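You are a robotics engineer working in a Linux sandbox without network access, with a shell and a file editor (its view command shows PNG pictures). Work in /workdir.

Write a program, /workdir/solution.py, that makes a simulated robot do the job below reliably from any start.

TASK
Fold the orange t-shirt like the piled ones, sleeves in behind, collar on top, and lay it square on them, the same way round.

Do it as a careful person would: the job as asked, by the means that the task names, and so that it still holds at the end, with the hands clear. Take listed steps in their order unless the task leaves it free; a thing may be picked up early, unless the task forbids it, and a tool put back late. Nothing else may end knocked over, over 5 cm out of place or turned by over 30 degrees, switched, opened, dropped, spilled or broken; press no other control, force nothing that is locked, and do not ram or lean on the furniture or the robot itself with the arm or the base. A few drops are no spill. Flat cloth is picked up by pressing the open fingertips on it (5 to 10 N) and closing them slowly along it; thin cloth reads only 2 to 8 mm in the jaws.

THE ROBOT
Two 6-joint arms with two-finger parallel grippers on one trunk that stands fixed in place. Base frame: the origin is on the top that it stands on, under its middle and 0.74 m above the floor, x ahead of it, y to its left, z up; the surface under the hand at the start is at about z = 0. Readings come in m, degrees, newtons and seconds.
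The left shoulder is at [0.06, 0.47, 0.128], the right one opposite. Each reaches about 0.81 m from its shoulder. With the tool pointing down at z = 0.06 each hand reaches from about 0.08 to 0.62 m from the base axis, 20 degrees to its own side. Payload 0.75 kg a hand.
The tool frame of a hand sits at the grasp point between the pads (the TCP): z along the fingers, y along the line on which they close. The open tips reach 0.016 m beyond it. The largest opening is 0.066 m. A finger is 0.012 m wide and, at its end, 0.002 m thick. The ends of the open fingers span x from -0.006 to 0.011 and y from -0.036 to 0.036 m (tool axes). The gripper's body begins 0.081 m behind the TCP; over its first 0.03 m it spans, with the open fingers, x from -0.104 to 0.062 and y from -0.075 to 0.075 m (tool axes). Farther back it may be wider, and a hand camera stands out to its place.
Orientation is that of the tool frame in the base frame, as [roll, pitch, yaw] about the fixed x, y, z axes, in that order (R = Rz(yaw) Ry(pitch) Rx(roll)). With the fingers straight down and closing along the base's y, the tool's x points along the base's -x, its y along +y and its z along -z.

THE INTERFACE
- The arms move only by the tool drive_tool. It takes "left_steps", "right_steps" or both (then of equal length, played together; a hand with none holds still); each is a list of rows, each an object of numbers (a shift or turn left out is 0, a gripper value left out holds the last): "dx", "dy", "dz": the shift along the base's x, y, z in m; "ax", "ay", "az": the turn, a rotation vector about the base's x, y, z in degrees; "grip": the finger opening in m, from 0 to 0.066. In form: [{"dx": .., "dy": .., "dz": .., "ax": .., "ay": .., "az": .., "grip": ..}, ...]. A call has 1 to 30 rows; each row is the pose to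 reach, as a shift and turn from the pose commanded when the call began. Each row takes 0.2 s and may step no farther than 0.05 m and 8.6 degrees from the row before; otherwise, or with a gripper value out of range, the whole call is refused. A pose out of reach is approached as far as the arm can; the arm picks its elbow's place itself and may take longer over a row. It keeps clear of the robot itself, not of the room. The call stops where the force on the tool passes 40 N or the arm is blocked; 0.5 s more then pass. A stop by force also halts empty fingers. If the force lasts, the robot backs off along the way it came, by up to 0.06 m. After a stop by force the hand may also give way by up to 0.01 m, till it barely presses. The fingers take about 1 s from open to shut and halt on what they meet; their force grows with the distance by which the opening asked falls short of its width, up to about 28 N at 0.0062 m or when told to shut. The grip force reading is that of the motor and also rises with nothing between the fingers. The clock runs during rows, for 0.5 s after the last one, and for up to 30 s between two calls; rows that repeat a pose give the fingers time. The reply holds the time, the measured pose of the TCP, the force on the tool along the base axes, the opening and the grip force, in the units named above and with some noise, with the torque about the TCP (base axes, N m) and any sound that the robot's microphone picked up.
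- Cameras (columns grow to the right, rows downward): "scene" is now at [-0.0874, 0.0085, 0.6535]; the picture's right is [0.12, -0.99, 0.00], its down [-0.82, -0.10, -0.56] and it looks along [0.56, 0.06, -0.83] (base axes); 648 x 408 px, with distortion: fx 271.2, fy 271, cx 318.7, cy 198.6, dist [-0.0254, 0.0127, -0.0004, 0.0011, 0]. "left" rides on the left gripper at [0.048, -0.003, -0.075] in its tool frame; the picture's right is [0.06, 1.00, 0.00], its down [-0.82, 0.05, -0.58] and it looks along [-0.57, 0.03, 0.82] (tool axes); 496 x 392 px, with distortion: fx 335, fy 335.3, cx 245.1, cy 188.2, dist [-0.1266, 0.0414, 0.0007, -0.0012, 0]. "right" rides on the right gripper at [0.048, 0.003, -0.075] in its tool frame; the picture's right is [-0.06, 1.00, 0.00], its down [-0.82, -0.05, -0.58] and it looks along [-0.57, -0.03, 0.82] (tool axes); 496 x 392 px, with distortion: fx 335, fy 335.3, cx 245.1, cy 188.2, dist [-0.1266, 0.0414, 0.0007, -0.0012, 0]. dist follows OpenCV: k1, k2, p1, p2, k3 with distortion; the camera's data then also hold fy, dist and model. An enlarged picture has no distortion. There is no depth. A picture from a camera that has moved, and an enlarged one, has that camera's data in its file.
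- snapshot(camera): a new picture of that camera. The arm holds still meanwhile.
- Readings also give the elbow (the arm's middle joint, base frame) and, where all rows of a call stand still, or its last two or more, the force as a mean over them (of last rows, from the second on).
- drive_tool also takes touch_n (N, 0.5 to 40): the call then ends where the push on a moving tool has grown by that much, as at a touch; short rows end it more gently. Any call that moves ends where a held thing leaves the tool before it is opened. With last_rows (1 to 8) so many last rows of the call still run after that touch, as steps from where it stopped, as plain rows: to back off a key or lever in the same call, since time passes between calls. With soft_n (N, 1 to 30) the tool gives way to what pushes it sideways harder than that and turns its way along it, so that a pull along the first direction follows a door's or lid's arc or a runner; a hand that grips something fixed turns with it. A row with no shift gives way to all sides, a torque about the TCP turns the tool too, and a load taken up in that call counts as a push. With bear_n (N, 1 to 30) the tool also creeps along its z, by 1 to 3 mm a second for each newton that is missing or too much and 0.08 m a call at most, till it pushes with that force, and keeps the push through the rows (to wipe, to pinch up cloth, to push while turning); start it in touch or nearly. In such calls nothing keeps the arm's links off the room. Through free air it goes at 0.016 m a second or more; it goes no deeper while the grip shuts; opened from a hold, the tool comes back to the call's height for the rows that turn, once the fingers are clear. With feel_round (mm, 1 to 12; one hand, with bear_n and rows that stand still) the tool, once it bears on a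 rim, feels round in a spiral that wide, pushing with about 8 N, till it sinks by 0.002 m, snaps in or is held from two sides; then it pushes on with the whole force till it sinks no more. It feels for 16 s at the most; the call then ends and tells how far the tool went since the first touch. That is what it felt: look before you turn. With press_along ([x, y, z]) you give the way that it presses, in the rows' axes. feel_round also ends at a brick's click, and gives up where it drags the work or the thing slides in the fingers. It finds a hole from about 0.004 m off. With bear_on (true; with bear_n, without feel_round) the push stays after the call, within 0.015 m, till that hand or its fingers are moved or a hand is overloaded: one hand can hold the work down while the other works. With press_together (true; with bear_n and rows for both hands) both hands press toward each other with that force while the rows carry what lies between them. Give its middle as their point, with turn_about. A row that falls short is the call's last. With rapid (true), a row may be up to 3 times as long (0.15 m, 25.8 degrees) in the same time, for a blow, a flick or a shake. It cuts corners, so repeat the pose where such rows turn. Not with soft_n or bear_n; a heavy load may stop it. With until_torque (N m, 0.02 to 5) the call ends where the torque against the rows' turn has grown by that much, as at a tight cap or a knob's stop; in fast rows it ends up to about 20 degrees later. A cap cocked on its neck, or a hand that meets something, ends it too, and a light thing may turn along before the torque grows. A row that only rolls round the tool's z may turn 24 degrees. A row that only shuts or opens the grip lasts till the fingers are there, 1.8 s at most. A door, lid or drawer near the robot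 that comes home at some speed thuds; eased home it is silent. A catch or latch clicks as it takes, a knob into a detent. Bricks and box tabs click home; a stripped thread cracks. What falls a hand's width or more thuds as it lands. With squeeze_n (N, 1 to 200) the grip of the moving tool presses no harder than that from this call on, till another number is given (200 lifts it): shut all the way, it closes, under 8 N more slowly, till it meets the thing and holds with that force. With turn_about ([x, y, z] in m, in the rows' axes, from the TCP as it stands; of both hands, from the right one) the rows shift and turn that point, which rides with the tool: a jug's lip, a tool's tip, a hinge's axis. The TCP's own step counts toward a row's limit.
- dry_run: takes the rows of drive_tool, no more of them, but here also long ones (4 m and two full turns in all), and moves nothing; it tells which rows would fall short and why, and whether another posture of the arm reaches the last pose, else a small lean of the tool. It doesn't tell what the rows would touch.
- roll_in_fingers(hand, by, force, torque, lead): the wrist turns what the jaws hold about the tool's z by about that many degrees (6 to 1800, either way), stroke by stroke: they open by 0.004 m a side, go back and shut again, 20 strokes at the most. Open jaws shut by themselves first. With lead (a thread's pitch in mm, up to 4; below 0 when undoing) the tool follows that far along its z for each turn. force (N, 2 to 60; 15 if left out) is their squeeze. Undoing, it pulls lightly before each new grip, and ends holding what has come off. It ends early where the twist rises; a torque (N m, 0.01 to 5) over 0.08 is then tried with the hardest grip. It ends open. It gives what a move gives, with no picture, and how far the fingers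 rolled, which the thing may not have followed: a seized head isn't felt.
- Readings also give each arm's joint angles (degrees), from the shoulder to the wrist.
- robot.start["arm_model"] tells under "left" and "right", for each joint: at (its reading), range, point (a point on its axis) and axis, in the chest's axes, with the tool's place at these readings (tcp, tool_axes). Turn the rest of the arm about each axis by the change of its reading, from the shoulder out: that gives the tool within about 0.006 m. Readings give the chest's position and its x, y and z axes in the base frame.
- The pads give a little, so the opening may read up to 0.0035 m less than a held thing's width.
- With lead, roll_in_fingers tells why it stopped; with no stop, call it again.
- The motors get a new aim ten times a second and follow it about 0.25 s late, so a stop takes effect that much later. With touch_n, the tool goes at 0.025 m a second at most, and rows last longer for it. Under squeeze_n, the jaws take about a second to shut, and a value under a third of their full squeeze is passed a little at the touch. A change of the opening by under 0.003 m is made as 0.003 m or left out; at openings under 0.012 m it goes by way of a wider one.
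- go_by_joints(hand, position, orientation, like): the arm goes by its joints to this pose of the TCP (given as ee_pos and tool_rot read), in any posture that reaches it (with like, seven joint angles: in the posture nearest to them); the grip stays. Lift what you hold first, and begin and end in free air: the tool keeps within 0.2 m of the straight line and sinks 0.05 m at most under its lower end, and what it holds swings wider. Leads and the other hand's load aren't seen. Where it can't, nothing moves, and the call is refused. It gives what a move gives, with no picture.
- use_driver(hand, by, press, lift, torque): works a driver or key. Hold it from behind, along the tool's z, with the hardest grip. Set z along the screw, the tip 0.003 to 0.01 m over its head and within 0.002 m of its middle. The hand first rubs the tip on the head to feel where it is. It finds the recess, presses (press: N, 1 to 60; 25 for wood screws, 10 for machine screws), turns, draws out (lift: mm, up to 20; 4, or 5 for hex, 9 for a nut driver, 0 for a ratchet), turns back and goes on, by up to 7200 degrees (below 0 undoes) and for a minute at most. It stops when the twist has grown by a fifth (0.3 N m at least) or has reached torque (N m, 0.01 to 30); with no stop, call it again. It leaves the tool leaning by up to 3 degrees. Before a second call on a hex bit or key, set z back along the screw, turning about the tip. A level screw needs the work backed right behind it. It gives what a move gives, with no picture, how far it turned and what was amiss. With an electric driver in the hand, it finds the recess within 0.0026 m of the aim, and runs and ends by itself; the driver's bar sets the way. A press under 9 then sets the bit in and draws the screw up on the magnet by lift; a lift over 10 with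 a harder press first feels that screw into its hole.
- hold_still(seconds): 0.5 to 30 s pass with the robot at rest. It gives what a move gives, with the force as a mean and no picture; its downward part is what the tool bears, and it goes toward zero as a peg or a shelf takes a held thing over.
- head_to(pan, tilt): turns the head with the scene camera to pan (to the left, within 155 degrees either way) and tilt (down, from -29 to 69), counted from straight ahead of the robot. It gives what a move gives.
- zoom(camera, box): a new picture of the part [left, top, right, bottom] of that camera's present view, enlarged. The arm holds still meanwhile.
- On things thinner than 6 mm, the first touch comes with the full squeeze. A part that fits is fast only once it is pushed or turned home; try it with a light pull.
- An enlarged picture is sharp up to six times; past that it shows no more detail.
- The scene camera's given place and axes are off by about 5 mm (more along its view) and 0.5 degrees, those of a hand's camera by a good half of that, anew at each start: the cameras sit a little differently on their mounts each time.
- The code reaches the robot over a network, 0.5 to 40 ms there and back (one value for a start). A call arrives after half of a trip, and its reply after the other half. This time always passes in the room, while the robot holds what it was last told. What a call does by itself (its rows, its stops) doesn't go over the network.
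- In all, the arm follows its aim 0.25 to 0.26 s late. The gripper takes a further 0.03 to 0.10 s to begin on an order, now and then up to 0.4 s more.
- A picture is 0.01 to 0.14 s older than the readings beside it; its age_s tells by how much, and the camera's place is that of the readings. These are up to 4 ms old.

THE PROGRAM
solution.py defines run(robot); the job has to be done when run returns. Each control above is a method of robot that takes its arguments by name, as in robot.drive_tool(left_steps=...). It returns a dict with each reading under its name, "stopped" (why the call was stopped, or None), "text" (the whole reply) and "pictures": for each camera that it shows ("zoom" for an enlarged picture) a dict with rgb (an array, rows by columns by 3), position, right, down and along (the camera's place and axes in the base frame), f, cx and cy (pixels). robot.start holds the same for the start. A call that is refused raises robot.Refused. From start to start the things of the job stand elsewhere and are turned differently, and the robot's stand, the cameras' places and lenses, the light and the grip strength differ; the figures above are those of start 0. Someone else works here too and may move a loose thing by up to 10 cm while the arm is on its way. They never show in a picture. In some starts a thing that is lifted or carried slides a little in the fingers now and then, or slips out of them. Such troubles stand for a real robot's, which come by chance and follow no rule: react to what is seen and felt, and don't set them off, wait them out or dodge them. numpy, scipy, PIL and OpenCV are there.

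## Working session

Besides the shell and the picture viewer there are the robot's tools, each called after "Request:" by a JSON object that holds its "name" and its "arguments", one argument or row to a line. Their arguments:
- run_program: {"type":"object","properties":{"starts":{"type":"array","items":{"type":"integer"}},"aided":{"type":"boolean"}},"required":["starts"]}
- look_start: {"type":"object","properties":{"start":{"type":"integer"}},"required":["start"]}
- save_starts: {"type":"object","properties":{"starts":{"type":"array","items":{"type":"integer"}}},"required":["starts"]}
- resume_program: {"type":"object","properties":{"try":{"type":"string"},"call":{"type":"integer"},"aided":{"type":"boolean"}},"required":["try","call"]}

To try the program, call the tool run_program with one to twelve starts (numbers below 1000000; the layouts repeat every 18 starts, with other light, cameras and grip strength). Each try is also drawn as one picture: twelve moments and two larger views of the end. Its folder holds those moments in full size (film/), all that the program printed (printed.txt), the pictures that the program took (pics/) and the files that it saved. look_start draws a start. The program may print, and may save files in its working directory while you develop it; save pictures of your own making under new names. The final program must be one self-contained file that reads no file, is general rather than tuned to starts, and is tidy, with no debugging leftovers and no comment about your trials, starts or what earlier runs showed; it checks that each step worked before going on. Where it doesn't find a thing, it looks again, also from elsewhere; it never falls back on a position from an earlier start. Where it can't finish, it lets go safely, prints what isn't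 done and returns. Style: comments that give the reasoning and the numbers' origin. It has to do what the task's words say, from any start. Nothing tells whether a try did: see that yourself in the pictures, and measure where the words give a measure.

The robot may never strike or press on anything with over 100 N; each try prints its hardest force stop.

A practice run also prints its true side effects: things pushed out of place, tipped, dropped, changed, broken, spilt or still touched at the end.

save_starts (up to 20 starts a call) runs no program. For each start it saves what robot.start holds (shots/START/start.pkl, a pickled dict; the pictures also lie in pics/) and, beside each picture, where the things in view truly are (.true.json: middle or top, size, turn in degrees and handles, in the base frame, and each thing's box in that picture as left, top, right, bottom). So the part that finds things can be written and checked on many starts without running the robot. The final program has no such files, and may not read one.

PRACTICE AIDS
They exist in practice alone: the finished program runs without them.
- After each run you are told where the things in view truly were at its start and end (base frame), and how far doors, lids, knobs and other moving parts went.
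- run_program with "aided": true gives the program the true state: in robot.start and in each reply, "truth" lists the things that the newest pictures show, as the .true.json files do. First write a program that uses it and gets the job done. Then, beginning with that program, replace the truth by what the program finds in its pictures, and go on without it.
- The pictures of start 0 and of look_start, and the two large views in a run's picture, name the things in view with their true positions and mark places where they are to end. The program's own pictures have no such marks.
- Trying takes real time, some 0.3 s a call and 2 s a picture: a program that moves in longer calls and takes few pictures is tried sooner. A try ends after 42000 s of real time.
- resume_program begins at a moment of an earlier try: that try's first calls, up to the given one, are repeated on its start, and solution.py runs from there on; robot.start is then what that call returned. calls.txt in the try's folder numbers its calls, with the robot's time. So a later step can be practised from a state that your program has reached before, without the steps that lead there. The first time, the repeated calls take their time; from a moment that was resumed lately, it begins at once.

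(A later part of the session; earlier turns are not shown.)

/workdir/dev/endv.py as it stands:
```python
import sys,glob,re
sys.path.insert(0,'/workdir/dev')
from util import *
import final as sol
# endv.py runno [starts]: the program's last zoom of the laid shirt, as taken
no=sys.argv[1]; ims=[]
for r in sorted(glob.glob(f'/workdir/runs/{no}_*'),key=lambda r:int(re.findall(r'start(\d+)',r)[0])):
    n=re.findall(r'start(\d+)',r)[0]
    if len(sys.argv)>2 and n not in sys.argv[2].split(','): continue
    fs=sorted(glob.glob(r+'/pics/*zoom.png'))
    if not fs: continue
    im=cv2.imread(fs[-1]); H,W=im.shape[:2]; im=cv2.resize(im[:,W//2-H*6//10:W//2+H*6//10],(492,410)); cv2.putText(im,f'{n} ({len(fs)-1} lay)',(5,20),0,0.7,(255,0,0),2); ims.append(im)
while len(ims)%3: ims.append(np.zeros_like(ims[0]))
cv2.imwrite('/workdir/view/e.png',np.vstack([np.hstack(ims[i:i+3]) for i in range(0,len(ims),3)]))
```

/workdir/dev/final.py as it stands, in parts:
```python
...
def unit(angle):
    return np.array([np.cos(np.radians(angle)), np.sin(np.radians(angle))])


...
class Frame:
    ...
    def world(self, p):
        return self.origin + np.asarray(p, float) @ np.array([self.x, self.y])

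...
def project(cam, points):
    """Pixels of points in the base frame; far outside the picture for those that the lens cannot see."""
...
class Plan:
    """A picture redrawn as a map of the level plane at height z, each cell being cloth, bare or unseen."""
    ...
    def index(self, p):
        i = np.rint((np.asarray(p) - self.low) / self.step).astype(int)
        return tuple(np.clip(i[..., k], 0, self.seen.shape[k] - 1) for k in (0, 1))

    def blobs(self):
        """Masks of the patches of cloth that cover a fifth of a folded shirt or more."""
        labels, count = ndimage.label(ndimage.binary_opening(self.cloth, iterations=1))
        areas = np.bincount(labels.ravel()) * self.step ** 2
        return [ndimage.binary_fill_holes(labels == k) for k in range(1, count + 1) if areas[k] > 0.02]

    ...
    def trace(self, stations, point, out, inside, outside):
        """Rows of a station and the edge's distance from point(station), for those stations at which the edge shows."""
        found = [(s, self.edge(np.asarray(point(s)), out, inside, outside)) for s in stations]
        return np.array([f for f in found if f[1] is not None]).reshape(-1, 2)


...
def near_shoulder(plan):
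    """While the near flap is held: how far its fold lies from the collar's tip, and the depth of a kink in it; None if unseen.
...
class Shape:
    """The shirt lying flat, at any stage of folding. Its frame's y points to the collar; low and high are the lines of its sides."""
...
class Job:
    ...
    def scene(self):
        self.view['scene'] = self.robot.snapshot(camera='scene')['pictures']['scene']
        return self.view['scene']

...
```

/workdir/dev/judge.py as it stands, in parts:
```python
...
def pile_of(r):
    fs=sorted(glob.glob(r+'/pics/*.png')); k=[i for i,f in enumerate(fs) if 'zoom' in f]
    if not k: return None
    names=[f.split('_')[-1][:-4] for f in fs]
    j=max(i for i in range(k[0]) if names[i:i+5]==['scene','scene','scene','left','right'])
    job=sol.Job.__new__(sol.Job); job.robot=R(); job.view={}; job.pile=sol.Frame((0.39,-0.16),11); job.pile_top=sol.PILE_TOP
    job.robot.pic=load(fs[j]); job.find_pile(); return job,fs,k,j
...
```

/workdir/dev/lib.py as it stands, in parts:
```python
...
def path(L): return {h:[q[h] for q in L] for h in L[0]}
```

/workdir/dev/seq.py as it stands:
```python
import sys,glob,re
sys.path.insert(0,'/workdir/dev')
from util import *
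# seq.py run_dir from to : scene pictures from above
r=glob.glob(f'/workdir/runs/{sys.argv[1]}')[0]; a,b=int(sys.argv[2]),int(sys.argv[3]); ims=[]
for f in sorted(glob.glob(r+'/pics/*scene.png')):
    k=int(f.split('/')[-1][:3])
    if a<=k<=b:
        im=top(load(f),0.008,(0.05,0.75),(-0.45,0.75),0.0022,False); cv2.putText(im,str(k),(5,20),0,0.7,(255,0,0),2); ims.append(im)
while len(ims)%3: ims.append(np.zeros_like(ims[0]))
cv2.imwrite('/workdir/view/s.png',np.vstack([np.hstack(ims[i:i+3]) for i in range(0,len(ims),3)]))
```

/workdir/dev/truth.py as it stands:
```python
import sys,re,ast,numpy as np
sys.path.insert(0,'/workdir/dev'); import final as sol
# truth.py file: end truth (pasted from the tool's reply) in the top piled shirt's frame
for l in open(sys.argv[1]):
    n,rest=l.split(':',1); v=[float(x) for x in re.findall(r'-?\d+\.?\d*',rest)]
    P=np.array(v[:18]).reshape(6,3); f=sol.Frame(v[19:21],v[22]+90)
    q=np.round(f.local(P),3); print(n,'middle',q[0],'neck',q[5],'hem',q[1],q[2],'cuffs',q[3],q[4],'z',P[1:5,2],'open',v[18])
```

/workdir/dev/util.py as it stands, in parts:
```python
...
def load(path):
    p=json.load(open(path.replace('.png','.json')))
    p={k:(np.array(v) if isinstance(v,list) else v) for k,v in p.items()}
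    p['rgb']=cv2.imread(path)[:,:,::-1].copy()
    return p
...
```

```bash
cd /workdir && cat > dev/tr022.txt <<'EOF'
125: [0.337, -0.608, 0.051], [[0.538, -0.523, 0.045], [0.424, -0.785, 0.043], [0.403, -0.713, 0.053], [0.446, -0.564, 0.052]], [0.507, -0.664, 0.041], 31% [0.349, -0.619, 0.029], -108.0
126: [0.38, -0.57, 0.053], [[0.514, -0.574, 0.048], [0.476, -0.705, 0.049], [0.423, -0.664, 0.044], [0.462, -0.535, 0.059]], [0.553, -0.602, 0.041], 29% [0.398, -0.578, 0.029], -107.0
127: [0.369, -0.63, 0.053], [[0.48, -0.516, 0.051], [0.5, -0.674, 0.045], [0.463, -0.68, 0.054], [0.422, -0.527, 0.056]], [0.532, -0.552, 0.041], 29% [0.406, -0.616, 0.029], -65.0
128: [0.421, -0.584, 0.053], [[0.587, -0.508, 0.044], [0.541, -0.676, 0.05], [0.502, -0.666, 0.068], [0.514, -0.51, 0.048]], [0.594, -0.589, 0.041], 29% [0.445, -0.583, 0.029], -90.0
129: [0.433, -0.65, 0.053], [[0.578, -0.611, 0.046], [0.551, -0.739, 0.052], [0.485, -0.709, 0.052], [0.494, -0.586, 0.048]], [0.613, -0.636, 0.041], 28% [0.458, -0.651, 0.029], -90.0
130: [0.474, -0.541, 0.053], [[0.614, -0.459, 0.041], [0.597, -0.63, 0.055], [0.554, -0.56, 0.051], [0.524, -0.477, 0.047]], [0.655, -0.541, 0.041], 28% [0.501, -0.539, 0.029], -86.0
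131: [0.375, -0.387, 0.052], [[0.515, -0.333, 0.045], [0.524, -0.483, 0.047], [0.458, -0.424, 0.045], [0.445, -0.276, 0.059]], [0.556, -0.359, 0.041], 30% [0.4, -0.39, 0.029], -82.0
132: [0.433, -0.563, 0.052], [[0.569, -0.489, 0.049], [0.566, -0.654, 0.049], [0.531, -0.65, 0.053], [0.48, -0.507, 0.045]], [0.607, -0.542, 0.041], 30% [0.452, -0.567, 0.029], -86.0
133: [0.435, -0.627, 0.052], [[0.549, -0.527, 0.047], [0.589, -0.689, 0.045], [0.545, -0.656, 0.051], [0.472, -0.559, 0.046]], [0.613, -0.593, 0.041], 29% [0.459, -0.621, 0.029], -78.0
134: [0.399, -0.593, 0.054], [[0.54, -0.474, 0.045], [0.542, -0.636, 0.047], [0.484, -0.629, 0.055], [0.432, -0.561, 0.044]], [0.573, -0.558, 0.041], 29% [0.414, -0.591, 0.029], -76.0
135: [0.397, -0.552, 0.053], [[0.54, -0.49, 0.051], [0.54, -0.629, 0.047], [0.479, -0.597, 0.045], [0.446, -0.447, 0.048]], [0.575, -0.554, 0.041], 28% [0.411, -0.556, 0.029], -83.0
EOF
python dev/truth.py dev/tr022.txt; python dev/judge.py 022; python dev/endv.py 022; python dev/seq.py 022_start124 40 140
```

```text
125 middle [-0.015  0.007] neck [0.164 0.006] hem [0.15 0.15] [ 0.123 -0.135] cuffs [ 0.08  -0.073] [0.075 0.082] z [0.045 0.043 0.053 0.052] open 31.0
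126 middle [-0.02   0.002] neck [0.155 0.022] hem [0.11  0.038] [ 0.112 -0.099] cuffs [ 0.049 -0.075] [0.049 0.06 ] z [0.048 0.049 0.044 0.059] open 29.0
127 middle [-0.039  0.003] neck [0.141 0.005] hem [0.109 0.059] [ 0.061 -0.092] cuffs [ 0.025 -0.082] [0.052 0.074] z [0.051 0.045 0.054 0.056] open 29.0
128 middle [-0.024 -0.001] neck [ 0.149 -0.006] hem [0.142 0.075] [ 0.096 -0.093] cuffs [ 0.057 -0.083] [0.069 0.073] z [0.044 0.05  0.068 0.048] open 29.0
129 middle [-0.025  0.001] neck [0.155 0.015] hem [0.12 0.04] [ 0.093 -0.088] cuffs [ 0.027 -0.058] [0.036 0.065] z [0.046 0.052 0.052 0.048] open 28.0
130 middle [-0.027 -0.   ] neck [ 0.153 -0.013] hem [0.118 0.072] [ 0.089 -0.097] cuffs [ 0.051 -0.025] [0.027 0.06 ] z [0.041 0.055 0.051 0.047] open 28.0
131 middle [-0.024  0.006] neck [0.159 0.009] hem [0.122 0.04 ] [ 0.11  -0.109] cuffs [ 0.053 -0.042] [0.06  0.107] z [0.045 0.047 0.045 0.059] open 30.0
132 middle [-0.019  0.005] neck [0.156 0.014] hem [0.122 0.07 ] [ 0.108 -0.095] cuffs [ 0.073 -0.088] [0.032 0.058] z [0.049 0.049 0.053 0.045] open 30.0
133 middle [-0.025 -0.001] neck [ 0.156 -0.005] hem [0.108 0.073] [ 0.113 -0.094] cuffs [ 0.077 -0.052] [0.026 0.058] z [0.047 0.045 0.051 0.046] open 29.0
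134 middle [-0.015  0.002] neck [ 0.162 -0.006] hem [0.151 0.083] [ 0.113 -0.075] cuffs [ 0.059 -0.054] [0.025 0.025] z [0.045 0.047 0.055 0.044] open 29.0
135 middle [-0.013  0.006] neck [ 0.163 -0.018] hem [0.136 0.05 ] [ 0.119 -0.088] cuffs [ 0.062 -0.049] [0.048 0.104] z [0.051 0.047 0.045 0.048] open 28.0
125 [ 0.365 -0.154] 4.2 [ 0.157 -0.132  0.162  0.034] [ 0.16  -0.151  0.168  0.01 ] [ 0.16  -0.152  0.164  0.01 ]
126 [ 0.37  -0.156] 7.3 [ 0.149 -0.144  0.156  0.026] [ 0.149 -0.144  0.156  0.026]
127 [ 0.414 -0.144] 12.9 [ 0.154 -0.129  0.143  0.018] [ 0.137 -0.149  0.154  0.01 ] [ 0.138 -0.149  0.146  0.01 ]
128 [ 0.406 -0.157] 10.5 [ 0.154 -0.127  0.162  0.022] [ 0.142 -0.141  0.158  0.002] [ 0.142 -0.142  0.157  0.002]
129 [ 0.409 -0.164] 12.2 [ 0.146 -0.139  0.163  0.014] [ 0.151 -0.138  0.155  0.022]
130 [ 0.429 -0.159] 17.3 [ 0.144 -0.142  0.161 -0.014] [ 0.143 -0.143  0.153 -0.006]
131 [ 0.412 -0.127] 7.5 [ 0.145 -0.138  0.163  0.006] [ 0.145 -0.139  0.159  0.006]
132 [ 0.397 -0.161] 8.7 [ 0.147 -0.145  0.162  0.018] [ 0.147 -0.148  0.16   0.014]
133 [ 0.38  -0.167] 10.2 [ 0.147 -0.151  0.166 -0.014] [ 0.148 -0.149  0.157 -0.002]
134 [ 0.389 -0.157] 9.1 [ 0.151 -0.137  0.162 -0.006] [ 0.152 -0.137  0.162 -0.002]
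135 [ 0.357 -0.138] 5.1 [ 0.149 -0.147  0.164 -0.01 ] [ 0.148 -0.148  0.162 -0.014]
```

View /workdir/view/t.png

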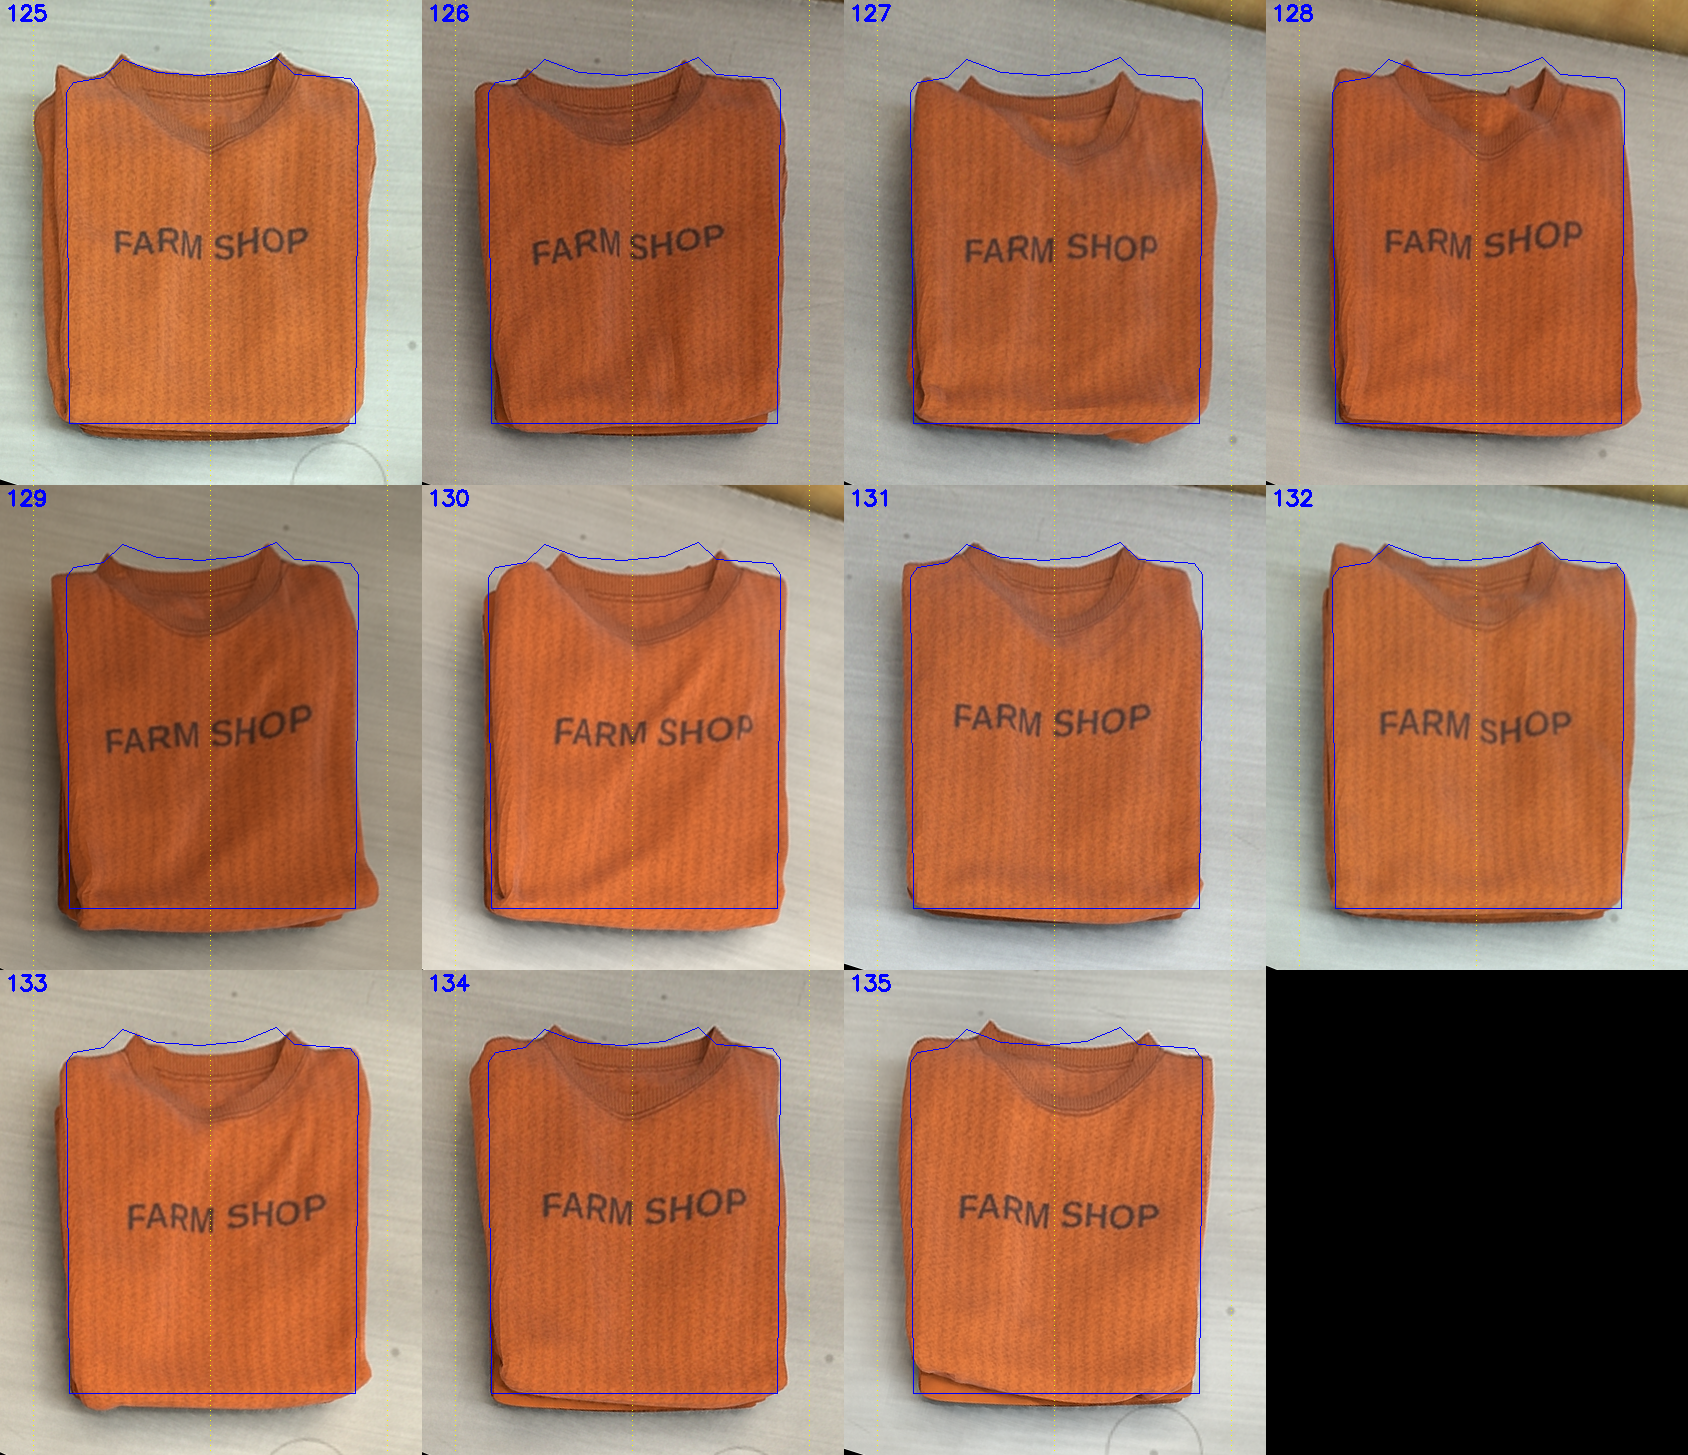

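View /workdir/view/s.png

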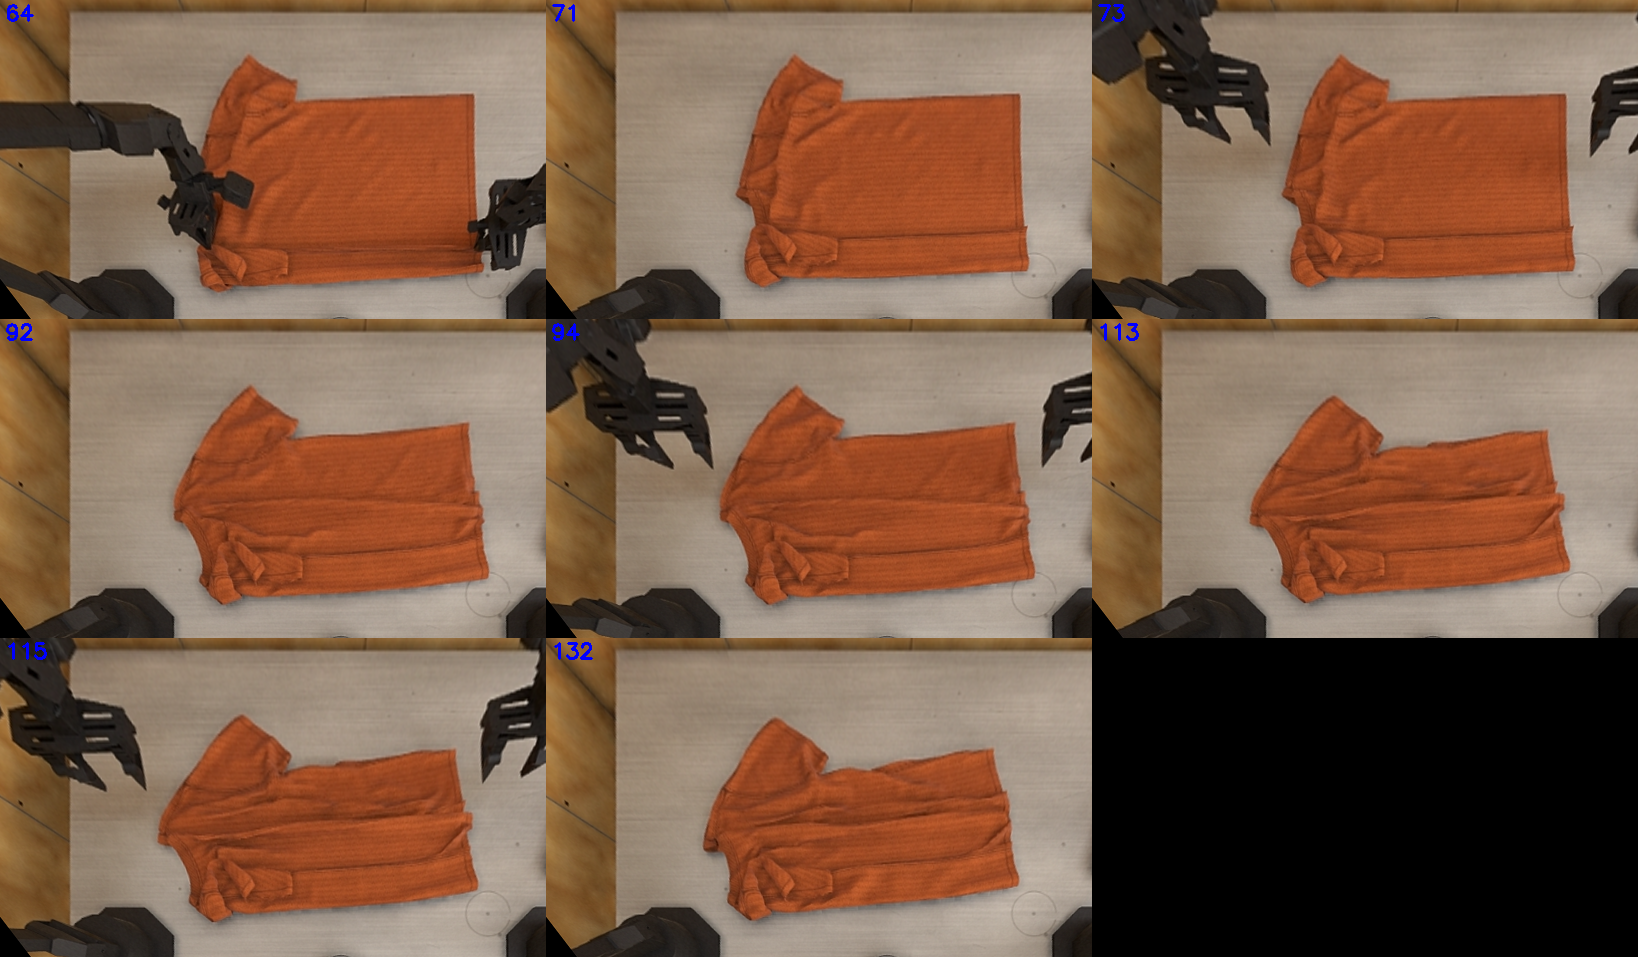

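```bash
cd /workdir && head -50 dev/hangv.py; echo ------; head -60 dev/pred.py; echo -----; head -40 dev/skew.py; echo ----; head -40 dev/laid.py; ls -lt dev/*.py | head -30
```

```text
import sys,glob,re
sys.path.insert(0,'/workdir/dev')
from util import *
import sol
# hangv.py runno : the hanging packet over the pile, redrawn on the vertical plane through the hands (y = pile's y)
runs=sorted(glob.glob(f'/workdir/runs/{sys.argv[1]}_*'),key=lambda r:int(re.findall(r'start(\d+)',r)[0])); ims=[]
def cases():
  for r in runs:
    L=open(r+'/log.txt').read().split('\n'); fs=[f for f in sorted(glob.glob(r+'/pics/*_scene.png')) if not f.split('/')[-1].startswith('000')]
    k=-1; n=0
    m=[l for l in L if l.startswith('PLACED')]
    if not m: continue
    v=[float(x) for x in re.findall(r'-?\d+\.\d*',m[0])[:3]]; pile=sol.Frame(v[:2],v[2])
    for i,l in enumerate(L):
        if '[scene]' in l:
            k+=1
            if 'place.carry' in L[i-1]:
                n+=1
                if n==2:
                    p=[np.array(x.split(),float)/1000 for x in re.findall(r'[LR] \[([^\]]*)\]',L[i-1])]
                    yield r,load(fs[k]),pile,p,[l for l in L if 'top_z' in l and 'own [' in l][0]
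if __name__=='__main__':
  for r,cam,pile,p,truth in cases():
    x=pile.local((p[0]+p[1])/2)[0]; res=0.0012
    Z,Y=np.meshgrid(np.arange(0.42,-0.02,-res),np.arange(0.22,-0.22,-res),indexing='ij')
    W=pile.world(np.stack([np.full_like(Y,x),Y],-1))
    uv=np.nan_to_num(project(cam,np.dstack([W,Z])),nan=-10).astype(np.float32)
    im=cv2.remap(cam['rgb'],uv[...,0],uv[...,1],cv2.INTER_CUBIC)[:,:,::-1].copy()
    for y in(-0.138,0,0.138): c=int((0.22-y)/res); im[::4,c]=(255,0,0)
    for z in(0.1,0.2,0.3): im[int((0.42-z)/res),::4]=(255,0,0)
    cv2.putText(im,re.findall(r'start(\d+)',r)[0]+' neck y '+re.findall(r'neck \[[^,]*, ([^\]]*)',truth)[0],(5,20),0,0.6,(255,255,255),2); ims.append(im)
    print(r,np.round([pile.local(q) for q in p],3).tolist())
  while len(ims)%6: ims.append(np.zeros_like(ims[0]))
  cv2.imwrite('/workdir/view/t.png',np.vstack([np.hstack(ims[i:i+6]) for i in range(0,len(ims),6)]))
------
import sys,glob,re,ast
sys.path.insert(0,'/workdir/dev')
from util import *
import sol
from marg import pics
sol.note=lambda *a:None
rows=[]
class J(sol.Job):
    def __init__(s,f): s.f=f
    def picture(s,camera='scene'): return load(s.f)
for no in sys.argv[1:]:
  for r in sorted(glob.glob(f'/workdir/runs/{no}_*'),key=lambda r:int(re.findall(r'start(\d+)',r)[0])):
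    L,F=pics(r); k=[i for i,l in enumerate(L) if l.startswith('PLACED')]
    g=[i for i,l in enumerate(L) if 'take_packet.grasp' in l or 'place.grasp' in l]
    if not k or not g: continue
    g=g[-1]; sh=[i for i,l in enumerate(L[:g]) if l.startswith('Shape')][-1]
    plan=sol.Plan(load(F[sh-1]),0.012); b=max(plan.blobs(),key=lambda b:plan.xy[b].mean(0)[1]); S=sol.Shape(plan,b,103,1.0); fr=S.frame
    t=ast.literal_eval(L[sh+1].split('TRUE')[1].strip()); c=fr.local(np.array(t['corners'])); ft=c[c[:,1]<0]; ft=ft[np.argsort(ft[:,0])]
    H=np.array([fr.local(np.array(x.split(),float)/1000) for x in re.findall(r'[LR] \[([^\]]*)\]',L[g])])
    v=[float(x) for x in re.findall(r'-?\d+\.\d*',L[k[0]])[:3]]; pile=sol.Frame(v[:2],v[2])
    ft_i=[i for i,l in enumerate(L) if l.startswith('  foot')][0]; i=[i for i in F if i>ft_i and 'scene' in F[i]][0]
    l,rr,col=J(F[i]).on_pile(pile)
    ff=-0.005*1.1 if int(no)>=20 else 0
    y=S.foot+0.04; mid=(S.side(1,y)+S.side(-1,y))/2
    row=np.array([0.6*(l+rr)+0.003-ff,col[1]-0.006-ff,S.collar[0]-mid,S.corner(1)-S.corner(-1),ft[1,1]-ft[0,1],H[0,1]-H[1,1],H[:,0].mean()-mid,fr.local(np.array(t['neck']))[0]-ft[:,0].mean()])*1000
    rows.append(row); print(no,re.findall(r'start(.*)',r)[0].ljust(3),np.round(row).astype(int))
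A=np.array(rows); np.set_printoptions(precision=2,suppress=True)
print('off, collar | collar-mid, fold slope seen, true slope, hands slope, hands mid, true neck'); print(A.mean(0),A.std(0)); print(np.corrcoef(A.T)[:2])
for cols in([3],[2,3],[4],[4,7],[5],[2,3,5,6]):
  for tgt in (0,1):
    X=np.c_[A[:,cols],np.ones(len(A))]; w=np.linalg.lstsq(X,A[:,tgt],rcond=None)[0]; print(cols,tgt,w,(X@w-A[:,tgt]).std())
-----
import sys,glob,re,ast,numpy as np
sys.path.insert(0,'/workdir/dev')
import sol
for no in sys.argv[1:]:
  for r in sorted(glob.glob(f'/workdir/runs/{no}_*'),key=lambda r:int(re.findall(r'start(\d+)',r)[0])):
    L=open(r+'/log.txt').read().split('\n'); g=[i for i,l in enumerate(L) if 'halve.grasp' in l]
    if not g: continue
    g=g[-1]; sh=[i for i,l in enumerate(L[:g]) if l.startswith('Shape')][-1]
    m=re.search(r'Frame\(\[\s*(\S+)\s+(\S+)\s*\], (\S+)\)',L[sh]); fr=sol.Frame((float(m[1]),float(m[2])),float(m[3]))
    P=lambda l:np.array([fr.local(np.array(x.split(),float)/1000) for x in re.findall(r'[LR] \[([^\]]*)\]',l)])*1000
    p=P(L[g]); st=[l for l in L[g:] if 'strays' in l]
    c=[P(l) for l in L[g:] if 'halve.carry' in l]
    txt=f"{no} {re.findall(r'start(.*)',r)[0]:3s} skew {p[1,1]-p[0,1]:4.0f} span {p[1,0]-p[0,0]:4.0f} then skew/span {[(int(q[1,1]-q[0,1]),int(q[1,0]-q[0,0])) for q in c]} stray {st[0].split()[-1] if st else ''}"
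    if 'TRUE' in L[sh+1]:
        t=ast.literal_eval(L[sh+1].split('TRUE')[1].strip()); k=fr.local(np.array(t['corners']))*1000; k=k[k[:,1]<0]; k=k[np.argsort(k[:,0])]
        o=fr.local(np.array(t['own_corners']))*1000; o=o[o[:,1]<-200]; 
        txt+=f' true hem {np.round(k).astype(int).tolist()} hands {np.round(p).astype(int).tolist()} own {np.round(o).astype(int).tolist()}'
    print(txt)
----
import sys,glob,re,ast
sys.path.insert(0,'/workdir/dev')
from util import *
import sol
from scipy import ndimage
from marg import pics
for no in sys.argv[1:]:
   for r in sorted(glob.glob(f'/workdir/runs/{no}_*'),key=lambda r:int(re.findall(r'start(\d+)',r)[0])):
    L,F=pics(r); k=[i for i,l in enumerate(L) if l.startswith('PLACED')]
    rel=[i for i,l in enumerate(L) if 'place.release' in l]
    if not k or not rel: continue
    v=[float(x) for x in re.findall(r'-?\d+\.\d*',L[k[0]])[:3]]; pile=sol.Frame(v[:2],v[2])
    i=[i for i in F if i<rel[0] and 'scene' in F[i]][-1]; cam=load(F[i]); plan=sol.Plan(cam,0.06)
    e=lambda p,d,a,b:plan.edge(pile.world(p),d,a,b)
    us=np.arange(-0.15,0.151,0.004); head=np.array([e((0.15,u),pile.x,0.06,0.06) for u in us],float)+0.15
    gap=round(0.154/0.004); hd=np.nan_to_num(head,nan=0.09); peak=ndimage.maximum_filter1d(hd,5)
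    sc=[peak[k]+peak[k+gap]-np.median(hd[k+8:k+gap-8]) for k in range(len(us)-gap)]; j=int(np.argmax(ndimage.uniform_filter1d(np.array(sc),5,mode='nearest')))
    xs=np.arange(0.0,0.15,0.02)
    le=np.array([e((x,0.14),pile.y,0.06,0.08) for x in xs],float)+0.14; ri=-np.array([e((x,-0.14),-pile.y,0.06,0.09) for x in xs],float)-0.14
    p=L[k[0]+1]; pn=ast.literal_eval(re.search(r'neck (\[.*?\])',p)[1]); pc=np.array(ast.literal_eval(re.search(r'corners (\[\[.*?\]\])',p)[1])); u=pc[pc[:,0]>0,1]
    f=lambda a:' '.join('  - ' if np.isnan(x) else f'{x*1000:4.0f}' for x in a)
    print(no,re.findall(r'start(.*)',r)[0].ljust(2),f'collar {(us[j]+0.077)*1000:4.0f} tips {(peak[j]+peak[j+gap])*500:4.0f} true neck {pn[1]*1000:4.0f} x {pn[0]*1000:.0f} | L',f(le),f'true {u.max()*1000:.0f} | R',f(ri),f'true {u.min()*1000:.0f}')
-rw-r--r-- 1 agent agent 67290 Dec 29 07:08 dev/final_022.py
-rw-r--r-- 1 agent agent 67290 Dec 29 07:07 dev/final.py
-rw-r--r-- 1 agent agent 42415 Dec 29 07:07 dev/part3.py
-rw-r--r-- 1 agent agent   505 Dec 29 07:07 dev/endr.py
-rw-r--r-- 1 agent agent   601 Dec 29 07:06 dev/seq.py
-rw-r--r-- 1 agent agent  1647 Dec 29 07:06 dev/pk.py
-rw-r--r-- 1 agent agent   476 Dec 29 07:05 dev/truth.py
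-rw-r--r-- 1 agent agent  2188 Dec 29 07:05 dev/judge.py
-rw-r--r-- 1 agent agent   807 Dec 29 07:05 dev/endv.py
-rw-r--r-- 1 agent agent 67106 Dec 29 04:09 dev/final_021.py
-rw-r--r-- 1 agent agent   838 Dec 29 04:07 dev/t7.py
-rw-r--r-- 1 agent agent  2280 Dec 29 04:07 dev/t6.py
-rw-r--r-- 1 agent agent  8647 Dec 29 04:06 dev/part2.py
-rw-r--r-- 1 agent agent 16228 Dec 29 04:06 dev/part1.py
-rw-r--r-- 1 agent agent   699 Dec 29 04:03 dev/home.py
-rw-r--r-- 1 agent agent  2055 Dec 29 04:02 dev/pred.py
-rw-r--r-- 1 agent agent  1365 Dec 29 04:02 dev/flap.py
-rw-r--r-- 1 agent agent  2475 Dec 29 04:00 dev/ev.py
-rw-r--r-- 1 agent agent   444 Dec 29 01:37 dev/wrap_020.py
-rw-r--r-- 1 agent agent 66317 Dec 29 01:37 dev/sol_020.py
-rw-r--r-- 1 agent agent 66317 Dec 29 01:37 dev/sol.py
-rw-r--r-- 1 agent agent  6223 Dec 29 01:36 dev/mock.py
-rw-r--r-- 1 agent agent  2229 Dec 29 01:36 dev/t2.py
-rw-r--r-- 1 agent agent  1701 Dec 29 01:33 dev/laid.py
-rw-r--r-- 1 agent agent   762 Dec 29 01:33 dev/seen.py
-rw-r--r-- 1 agent agent  2206 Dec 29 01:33 dev/marg2.py
-rw-r--r-- 1 agent agent  1486 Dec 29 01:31 dev/topv.py
-rw-r--r-- 1 agent agent  1635 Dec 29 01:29 dev/apex.py
-rw-r--r-- 1 agent agent  1354 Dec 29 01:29 dev/skew.py
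-rw-r--r-- 1 agent agent  3089 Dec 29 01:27 dev/marg.py
```

```bash
cd /workdir && cat > dev/tipy.py <<'EOF'
import sys,glob,re
sys.path.insert(0,'/workdir/dev')
from util import *
import final as sol
from scipy import ndimage
# the held lay-out: near tip's place, kink; and the length measured after letting go
def tip(plan):
    head=plan.trace(np.arange(0.1,0.28,0.003),lambda x:(x,0.33),sol.unit(90),0.09,0.09)+(0,0.33)
    return None if len(head)<15 else head[np.argmax(ndimage.uniform_filter1d(head[:,1],3))]
for no in sys.argv[1].split(','):
  for r in sorted(glob.glob(f'/workdir/runs/{no}_*'),key=lambda r:int(re.findall(r'start(\d+)',r)[0])):
    n=re.findall(r'start(\d+)',r)[0]; out=[]
    for f in sorted(glob.glob(r+'/pics/*scene.png')):
        k=int(f.split('/')[-1][:3])
        if k<45 or k>135: continue
        cam=load(f)
        if abs(np.degrees(np.arcsin(-cam['along'][2]))-50)>3 or abs(cam['along'][1])>0.05: continue
        plan=sol.Plan(cam,0.008)
        held=not plan.seen[plan.index(np.array([0.25,0.33]))] or (~plan.seen[plan.index(np.array([[0.25+0.01*i,0.3] for i in range(12)]))]).sum()>3
        t=tip(plan)
        if held:
            s=sol.near_shoulder(plan); hem=plan.trace(np.arange(0.33,0.5,0.02),lambda x:(x,-0.3),sol.unit(-90),0.08,0.08)
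            out.append(f'[{k} tip {None if t is None else t.round(3)} sh {None if s is None else np.round(s,3)} hem {-0.3-np.median(hem[:,1]) if len(hem) else np.nan:.3f}]')
        elif out:
            plan=sol.Plan(cam,0.006); b=max(plan.blobs(),key=np.sum); s=sol.Shape(plan,b,90,0.33); out.append(f'-> missing {0.69-s.length:.3f} area {s.area:.3f}'); break
    print(no,n,*out)
EOF
python dev/tipy.py 019,020,021,022
```

```text
019 0 [71 tip [0.223 0.377] sh [0.115 0.   ] hem -0.306] -> missing 0.014 area 0.260
019 2 [74 tip [0.172 0.381] sh [0.082 0.002] hem -0.293] -> missing 0.015 area 0.269
019 3 [68 tip [0.214 0.385] sh [0.119 0.   ] hem -0.298] -> missing 0.003 area 0.260
019 5 [87 tip [0.199 0.378] sh [0.094 0.   ] hem -0.301] -> missing 0.014 area 0.266
019 6 [75 tip [0.238 0.357] sh [0.132 0.   ] hem -0.318] -> missing 0.026 area 0.255
019 7 [74 tip [0.208 0.373] sh [0.109 0.   ] hem -0.310] -> missing 0.006 area 0.268
019 9 [78 tip [0.196 0.377] sh [0.083 0.   ] hem -0.289] -> missing 0.027 area 0.265
019 11 [77 tip [0.217 0.373] sh [0.12  0.001] hem -0.302] -> missing 0.020 area 0.258
019 12 [75 tip [0.184 0.361] sh [0.088 0.009] hem -0.291] -> missing 0.033 area 0.259
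019 13 [73 tip [0.208 0.381] sh [0.119 0.   ] hem -0.310] -> missing 0.010 area 0.257
019 15 [76 tip [0.193 0.361] sh [0.088 0.003] hem -0.302] -> missing 0.020 area 0.264
019 16 [78 tip [0.214 0.357] sh [0.104 0.001] hem -0.313] -> missing 0.018 area 0.259
020 100 [71 tip [0.199 0.377] sh [0.106 0.   ] hem -0.287] -> missing 0.033 area 0.251
020 101 [75 tip [0.211 0.389] sh [0.113 0.   ] hem -0.294] -> missing 0.010 area 0.266
020 102 [73 tip [0.172 0.365] sh [0.075 0.001] hem -0.301] -> missing 0.021 area 0.264
020 103 [74 tip [0.22  0.369] sh [0.127 0.   ] hem -0.310] -> missing 0.018 area 0.253
020 104 [79 tip [0.187 0.362] sh [0.081 0.005] hem -0.305] -> missing 0.022 area 0.264
020 105 [73 tip [0.178 0.374] sh [0.077 0.001] hem -0.293] -> missing 0.008 area 0.279
020 106 [87 tip [0.205 0.362] sh [0.103 0.001] hem -0.306] -> missing 0.024 area 0.250
020 107 [79 tip [0.217 0.37 ] sh [0.112 0.005] hem -0.294] -> missing 0.025 area 0.253
020 108 [69 tip [0.205 0.385] sh [0.096 0.001] hem -0.291] -> missing 0.028 area 0.259
020 109 [70 tip [0.187 0.393] sh [0.08  0.002] hem -0.283] -> missing 0.004 area 0.272
020 110 [73 tip [0.181 0.374] sh [0.084 0.001] hem -0.305] -> missing 0.013 area 0.273
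020 111 [71 tip [0.166 0.39 ] sh [0.071 0.001] hem -0.273] -> missing 0.007 area 0.273
021 112 [69 tip [0.199 0.366] sh [0.095 0.   ] hem -0.301] -> missing 0.029 area 0.260
021 113 [75 tip [0.19  0.381] sh [0.079 0.   ] hem -0.287] -> missing 0.018 area 0.265
021 114 [69 tip [0.223 0.378] sh [0.118 0.003] hem -0.309] -> missing 0.006 area 0.261
021 115 [67 tip [0.172 0.382] sh [0.082 0.   ] hem -0.297] -> missing 0.002 area 0.273
021 116 [72 tip [0.199 0.389] sh [0.098 0.   ] hem -0.301] -> missing 0.002 area 0.275
021 117 [77 tip [0.211 0.361] sh [0.097 0.   ] hem -0.302] -> missing 0.025 area 0.264
021 118 [64 tip [0.214 0.382] sh [0.111 0.001] hem -0.291] -> missing 0.018 area 0.260
021 119 [78 tip [0.214 0.374] sh [0.108 0.001] hem -0.297] -> missing 0.023 area 0.258
021 120 [66 tip [0.211 0.369] sh [0.107 0.   ] hem -0.305] -> missing 0.018 area 0.261
021 121 [66 tip [0.196 0.393] sh [0.088 0.002] hem -0.281] -> missing 0.039 area 0.254
021 122 [92 tip [0.199 0.37 ] sh [0.091 0.004] hem -0.301] -> missing 0.018 area 0.266
021 123 [66 tip [0.157 0.365] sh [0.063 0.001] hem -0.297] -> missing 0.013 area 0.272
022 124 [64 tip [0.199 0.321] sh [0.085 0.01 ] hem -0.297] -> missing 0.061 area 0.257
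022 125 [66 tip [0.184 0.382] sh [0.089 0.   ] hem -0.289] -> missing 0.015 area 0.269
022 126 [64 tip [0.193 0.377] sh [0.089 0.008] hem -0.291] -> missing 0.024 area 0.265
022 127 [63 tip [0.181 0.369] sh [0.092 0.001] hem -0.294] -> missing 0.026 area 0.260
022 128 [66 tip [0.181 0.377] sh [0.084 0.   ] hem -0.293] -> missing 0.021 area 0.264
022 129 [63 tip [0.199 0.382] sh [0.093 0.002] hem -0.301] -> missing 0.002 area 0.278
022 130 [69 tip [0.223 0.362] sh [0.112 0.004] hem -0.310] -> missing 0.026 area 0.257
022 131 [80 tip [0.196 0.382] sh [0.103 0.   ] hem -0.287] -> missing 0.023 area 0.262
022 132 [71 tip [0.205 0.362] sh [0.09  0.001] hem -0.301] -> missing 0.026 area 0.260
022 133 [69 tip [0.211 0.369] sh [0.115 0.003] hem -0.297] -> missing 0.028 area 0.251
022 134 [67 tip [0.217 0.37 ] sh [0.11 0.  ] hem -0.305] -> missing 0.018 area 0.263
022 135 [71 tip [0.205 0.374] sh [0.103 0.001] hem -0.291] -> missing 0.028 area 0.260
```

```bash
cd /workdir && cat dev/marg.py | head -20; python dev/hangv.py 020
```

```text
import sys,glob,re,ast
sys.path.insert(0,'/workdir/dev')
from util import *
import sol
from scipy.spatial.transform import Rotation as R
# marg.py runno : finger-to-side distances at the foot grasp, from far / near / after pictures and truth
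def toolrot(cam,h):
    s=1 if h=='left' else -1
    M=np.array([[0.06*s,1,0],[-0.82,0.05*s,-0.58],[-0.57,0.03*s,0.82]]); 
    rot=R.align_vectors(np.array([cam['right'],cam['down'],cam['along']]),M)[0]
    return rot,cam['position']-rot.apply([0.048,-0.003*s,-0.075])
def pics(r):
    L=open(r+'/log.txt').read().split('\n'); fs=[f for f in sorted(glob.glob(r+'/pics/*.png')) if not f.split('/')[-1].startswith('000')]
    k=-1; out={}
    for i,l in enumerate(L):
        if re.match(r'\s*\d+   \[(\w+)\]',l): k+=1; out[i]=fs[k]
    return L,out
if __name__=='__main__':
  rows=[]
  for no in sys.argv[1:]:
/workdir/runs/020_start100 [[0.15, 0.1], [0.149, -0.099]]
/workdir/runs/020_start101 [[0.161, 0.086], [0.161, -0.085]]
/workdir/runs/020_start102 [[0.152, 0.1], [0.156, -0.114]]
/workdir/runs/020_start103 [[0.157, 0.092], [0.155, -0.097]]
/workdir/runs/020_start104 [[0.148, 0.098], [0.157, -0.105]]
/workdir/runs/020_start105 [[0.163, 0.098], [0.157, -0.105]]
/workdir/runs/020_start106 [[0.155, 0.094], [0.161, -0.105]]
/workdir/runs/020_start107 [[0.16, 0.081], [0.163, -0.092]]
/workdir/runs/020_start108 [[0.159, 0.087], [0.161, -0.103]]
/workdir/runs/020_start109 [[0.159, 0.087], [0.158, -0.093]]
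/workdir/runs/020_start110 [[0.158, 0.081], [0.157, -0.088]]
/workdir/runs/020_start111 [[0.16, 0.085], [0.151, -0.083]]
```

View /workdir/view/t.png

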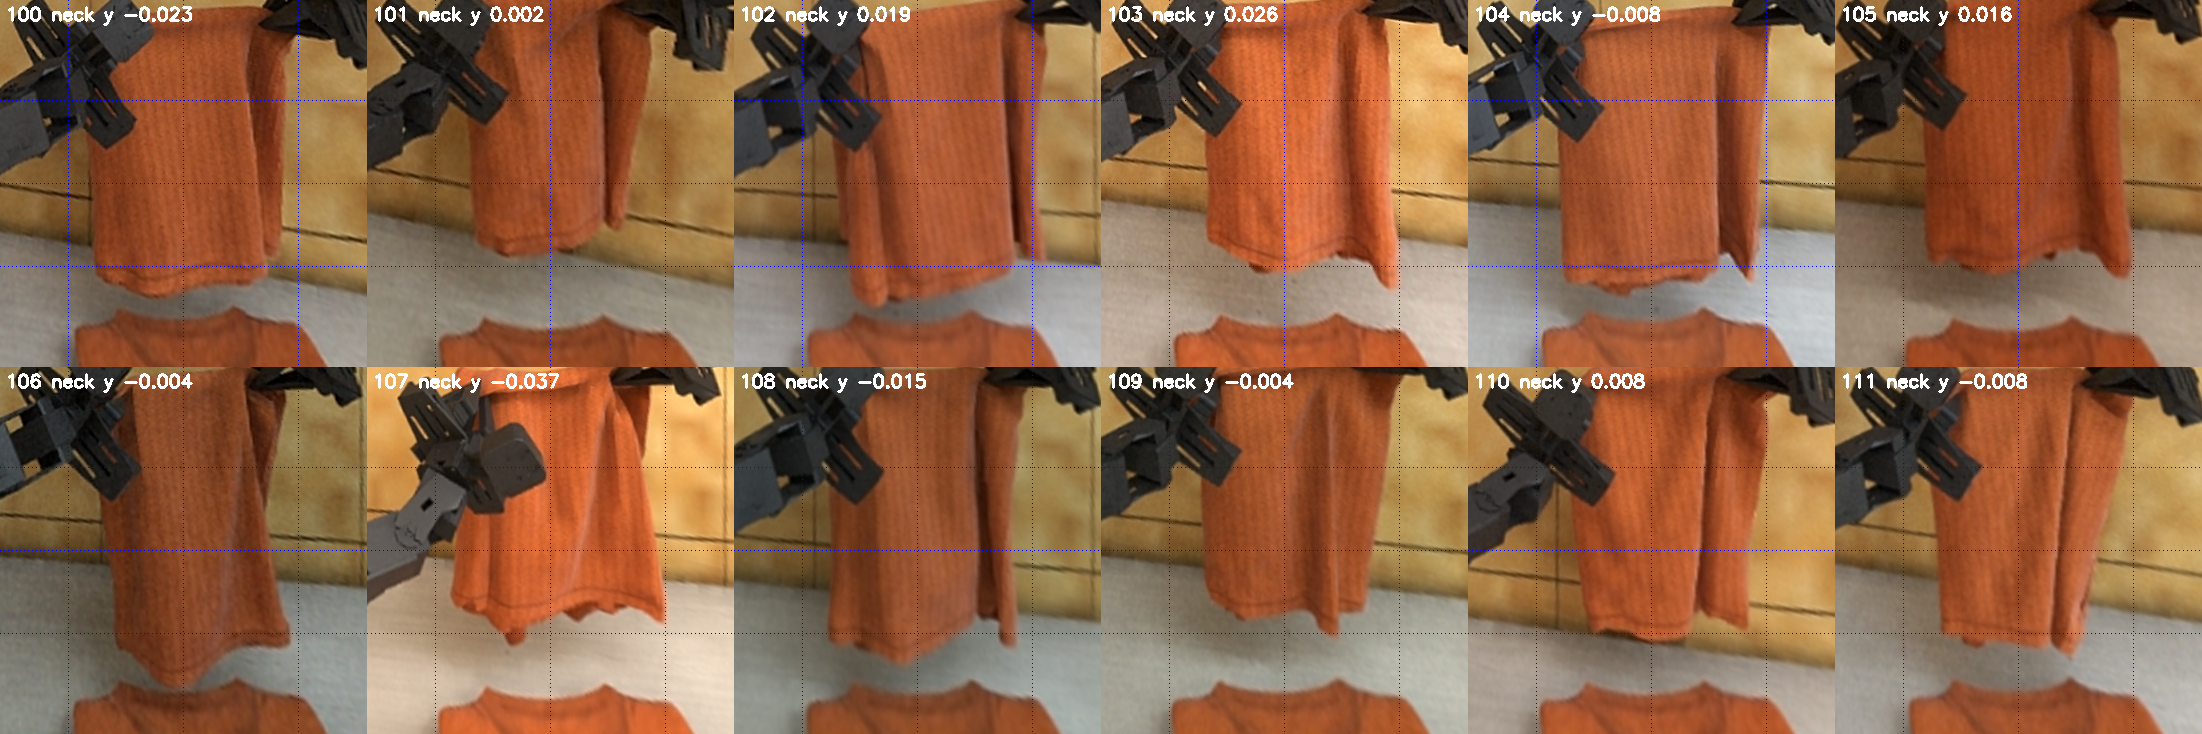

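```bash
cd /workdir && cat > dev/relay.py <<'EOF'
import sys,glob,re
sys.path.insert(0,'/workdir/dev')
from util import *
import final as sol
from judge import pile_of
rows=[]
for r in sys.argv[1:]:
    job,fs,k,j=pile_of('/workdir/runs/'+r); pile=job.top_shirt; ims=[]
    for i in k[:3]:
        cam=load(fs[i]); res=0.00095
        X,Y=np.meshgrid(np.arange(0.22,-0.24,-res),np.arange(0.2,-0.2,-res),indexing='ij')
        uv=np.nan_to_num(project(cam,np.dstack([pile.world(np.stack([X,Y],-1)),np.full_like(X,0.058)])),nan=-10).astype(np.float32)
        im=cv2.remap(cam['rgb'],uv[...,0],uv[...,1],cv2.INTER_CUBIC)[:,:,::-1].copy()
        o=np.array([((0.2-y)/res,(0.22-x)/res) for x,y in sol.PILED]).astype(np.int32); cv2.polylines(im,[o],True,(255,0,0),1)
        for y in(-0.168,0,0.168): im[::5,int((0.2-y)/res)]=(0,255,255)
        cv2.putText(im,r[-3:]+' '+fs[i][-12:-9],(5,20),0,0.7,(255,0,0),2); ims.append(im)
    while len(ims)<3: ims.append(np.zeros_like(ims[0]))
    rows.append(np.hstack(ims))
cv2.imwrite('/workdir/view/t.png',np.vstack(rows))
EOF
python dev/relay.py 022_start125 022_start127 022_start128; python dev/pk.py 022 2>&1 | tail -13
```

```text
124 len 0.610 near 0.126 far 0.357 top w 0.483 foot w 0.395 frame [0.345 0.013] -2.6
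125 len 0.346 near 0.148 far 0.139 top w 0.287 foot w 0.305 frame [0.31  0.257] 13.6
126 len 0.344 near 0.137 far 0.130 top w 0.266 foot w 0.306 frame [0.304 0.256] 12.6
127 len 0.342 near 0.148 far 0.134 top w 0.282 foot w 0.288 frame [0.31  0.252] 13.5
128 len 0.342 near 0.142 far 0.134 top w 0.276 foot w 0.300 frame [0.308 0.251] 13.0
129 len 0.350 near 0.141 far 0.141 top w 0.284 foot w 0.302 frame [0.309 0.255] 16.1
130 len 0.350 near 0.153 far 0.136 top w 0.289 foot w 0.303 frame [0.302 0.253] 13.6
131 len 0.344 near 0.136 far 0.142 top w 0.278 foot w 0.287 frame [0.309 0.253] 13.6
132 len 0.343 near 0.143 far 0.142 top w 0.286 foot w 0.300 frame [0.305 0.255] 13.5
133 len 0.343 near 0.132 far 0.147 top w 0.278 foot w 0.304 frame [0.306 0.255] 13.8
134 len 0.341 near 0.140 far 0.140 top w 0.278 foot w 0.305 frame [0.308 0.254] 13.6
135 len 0.341 near 0.132 far 0.148 top w 0.281 foot w 0.296 frame [0.302 0.246] 14.5
```

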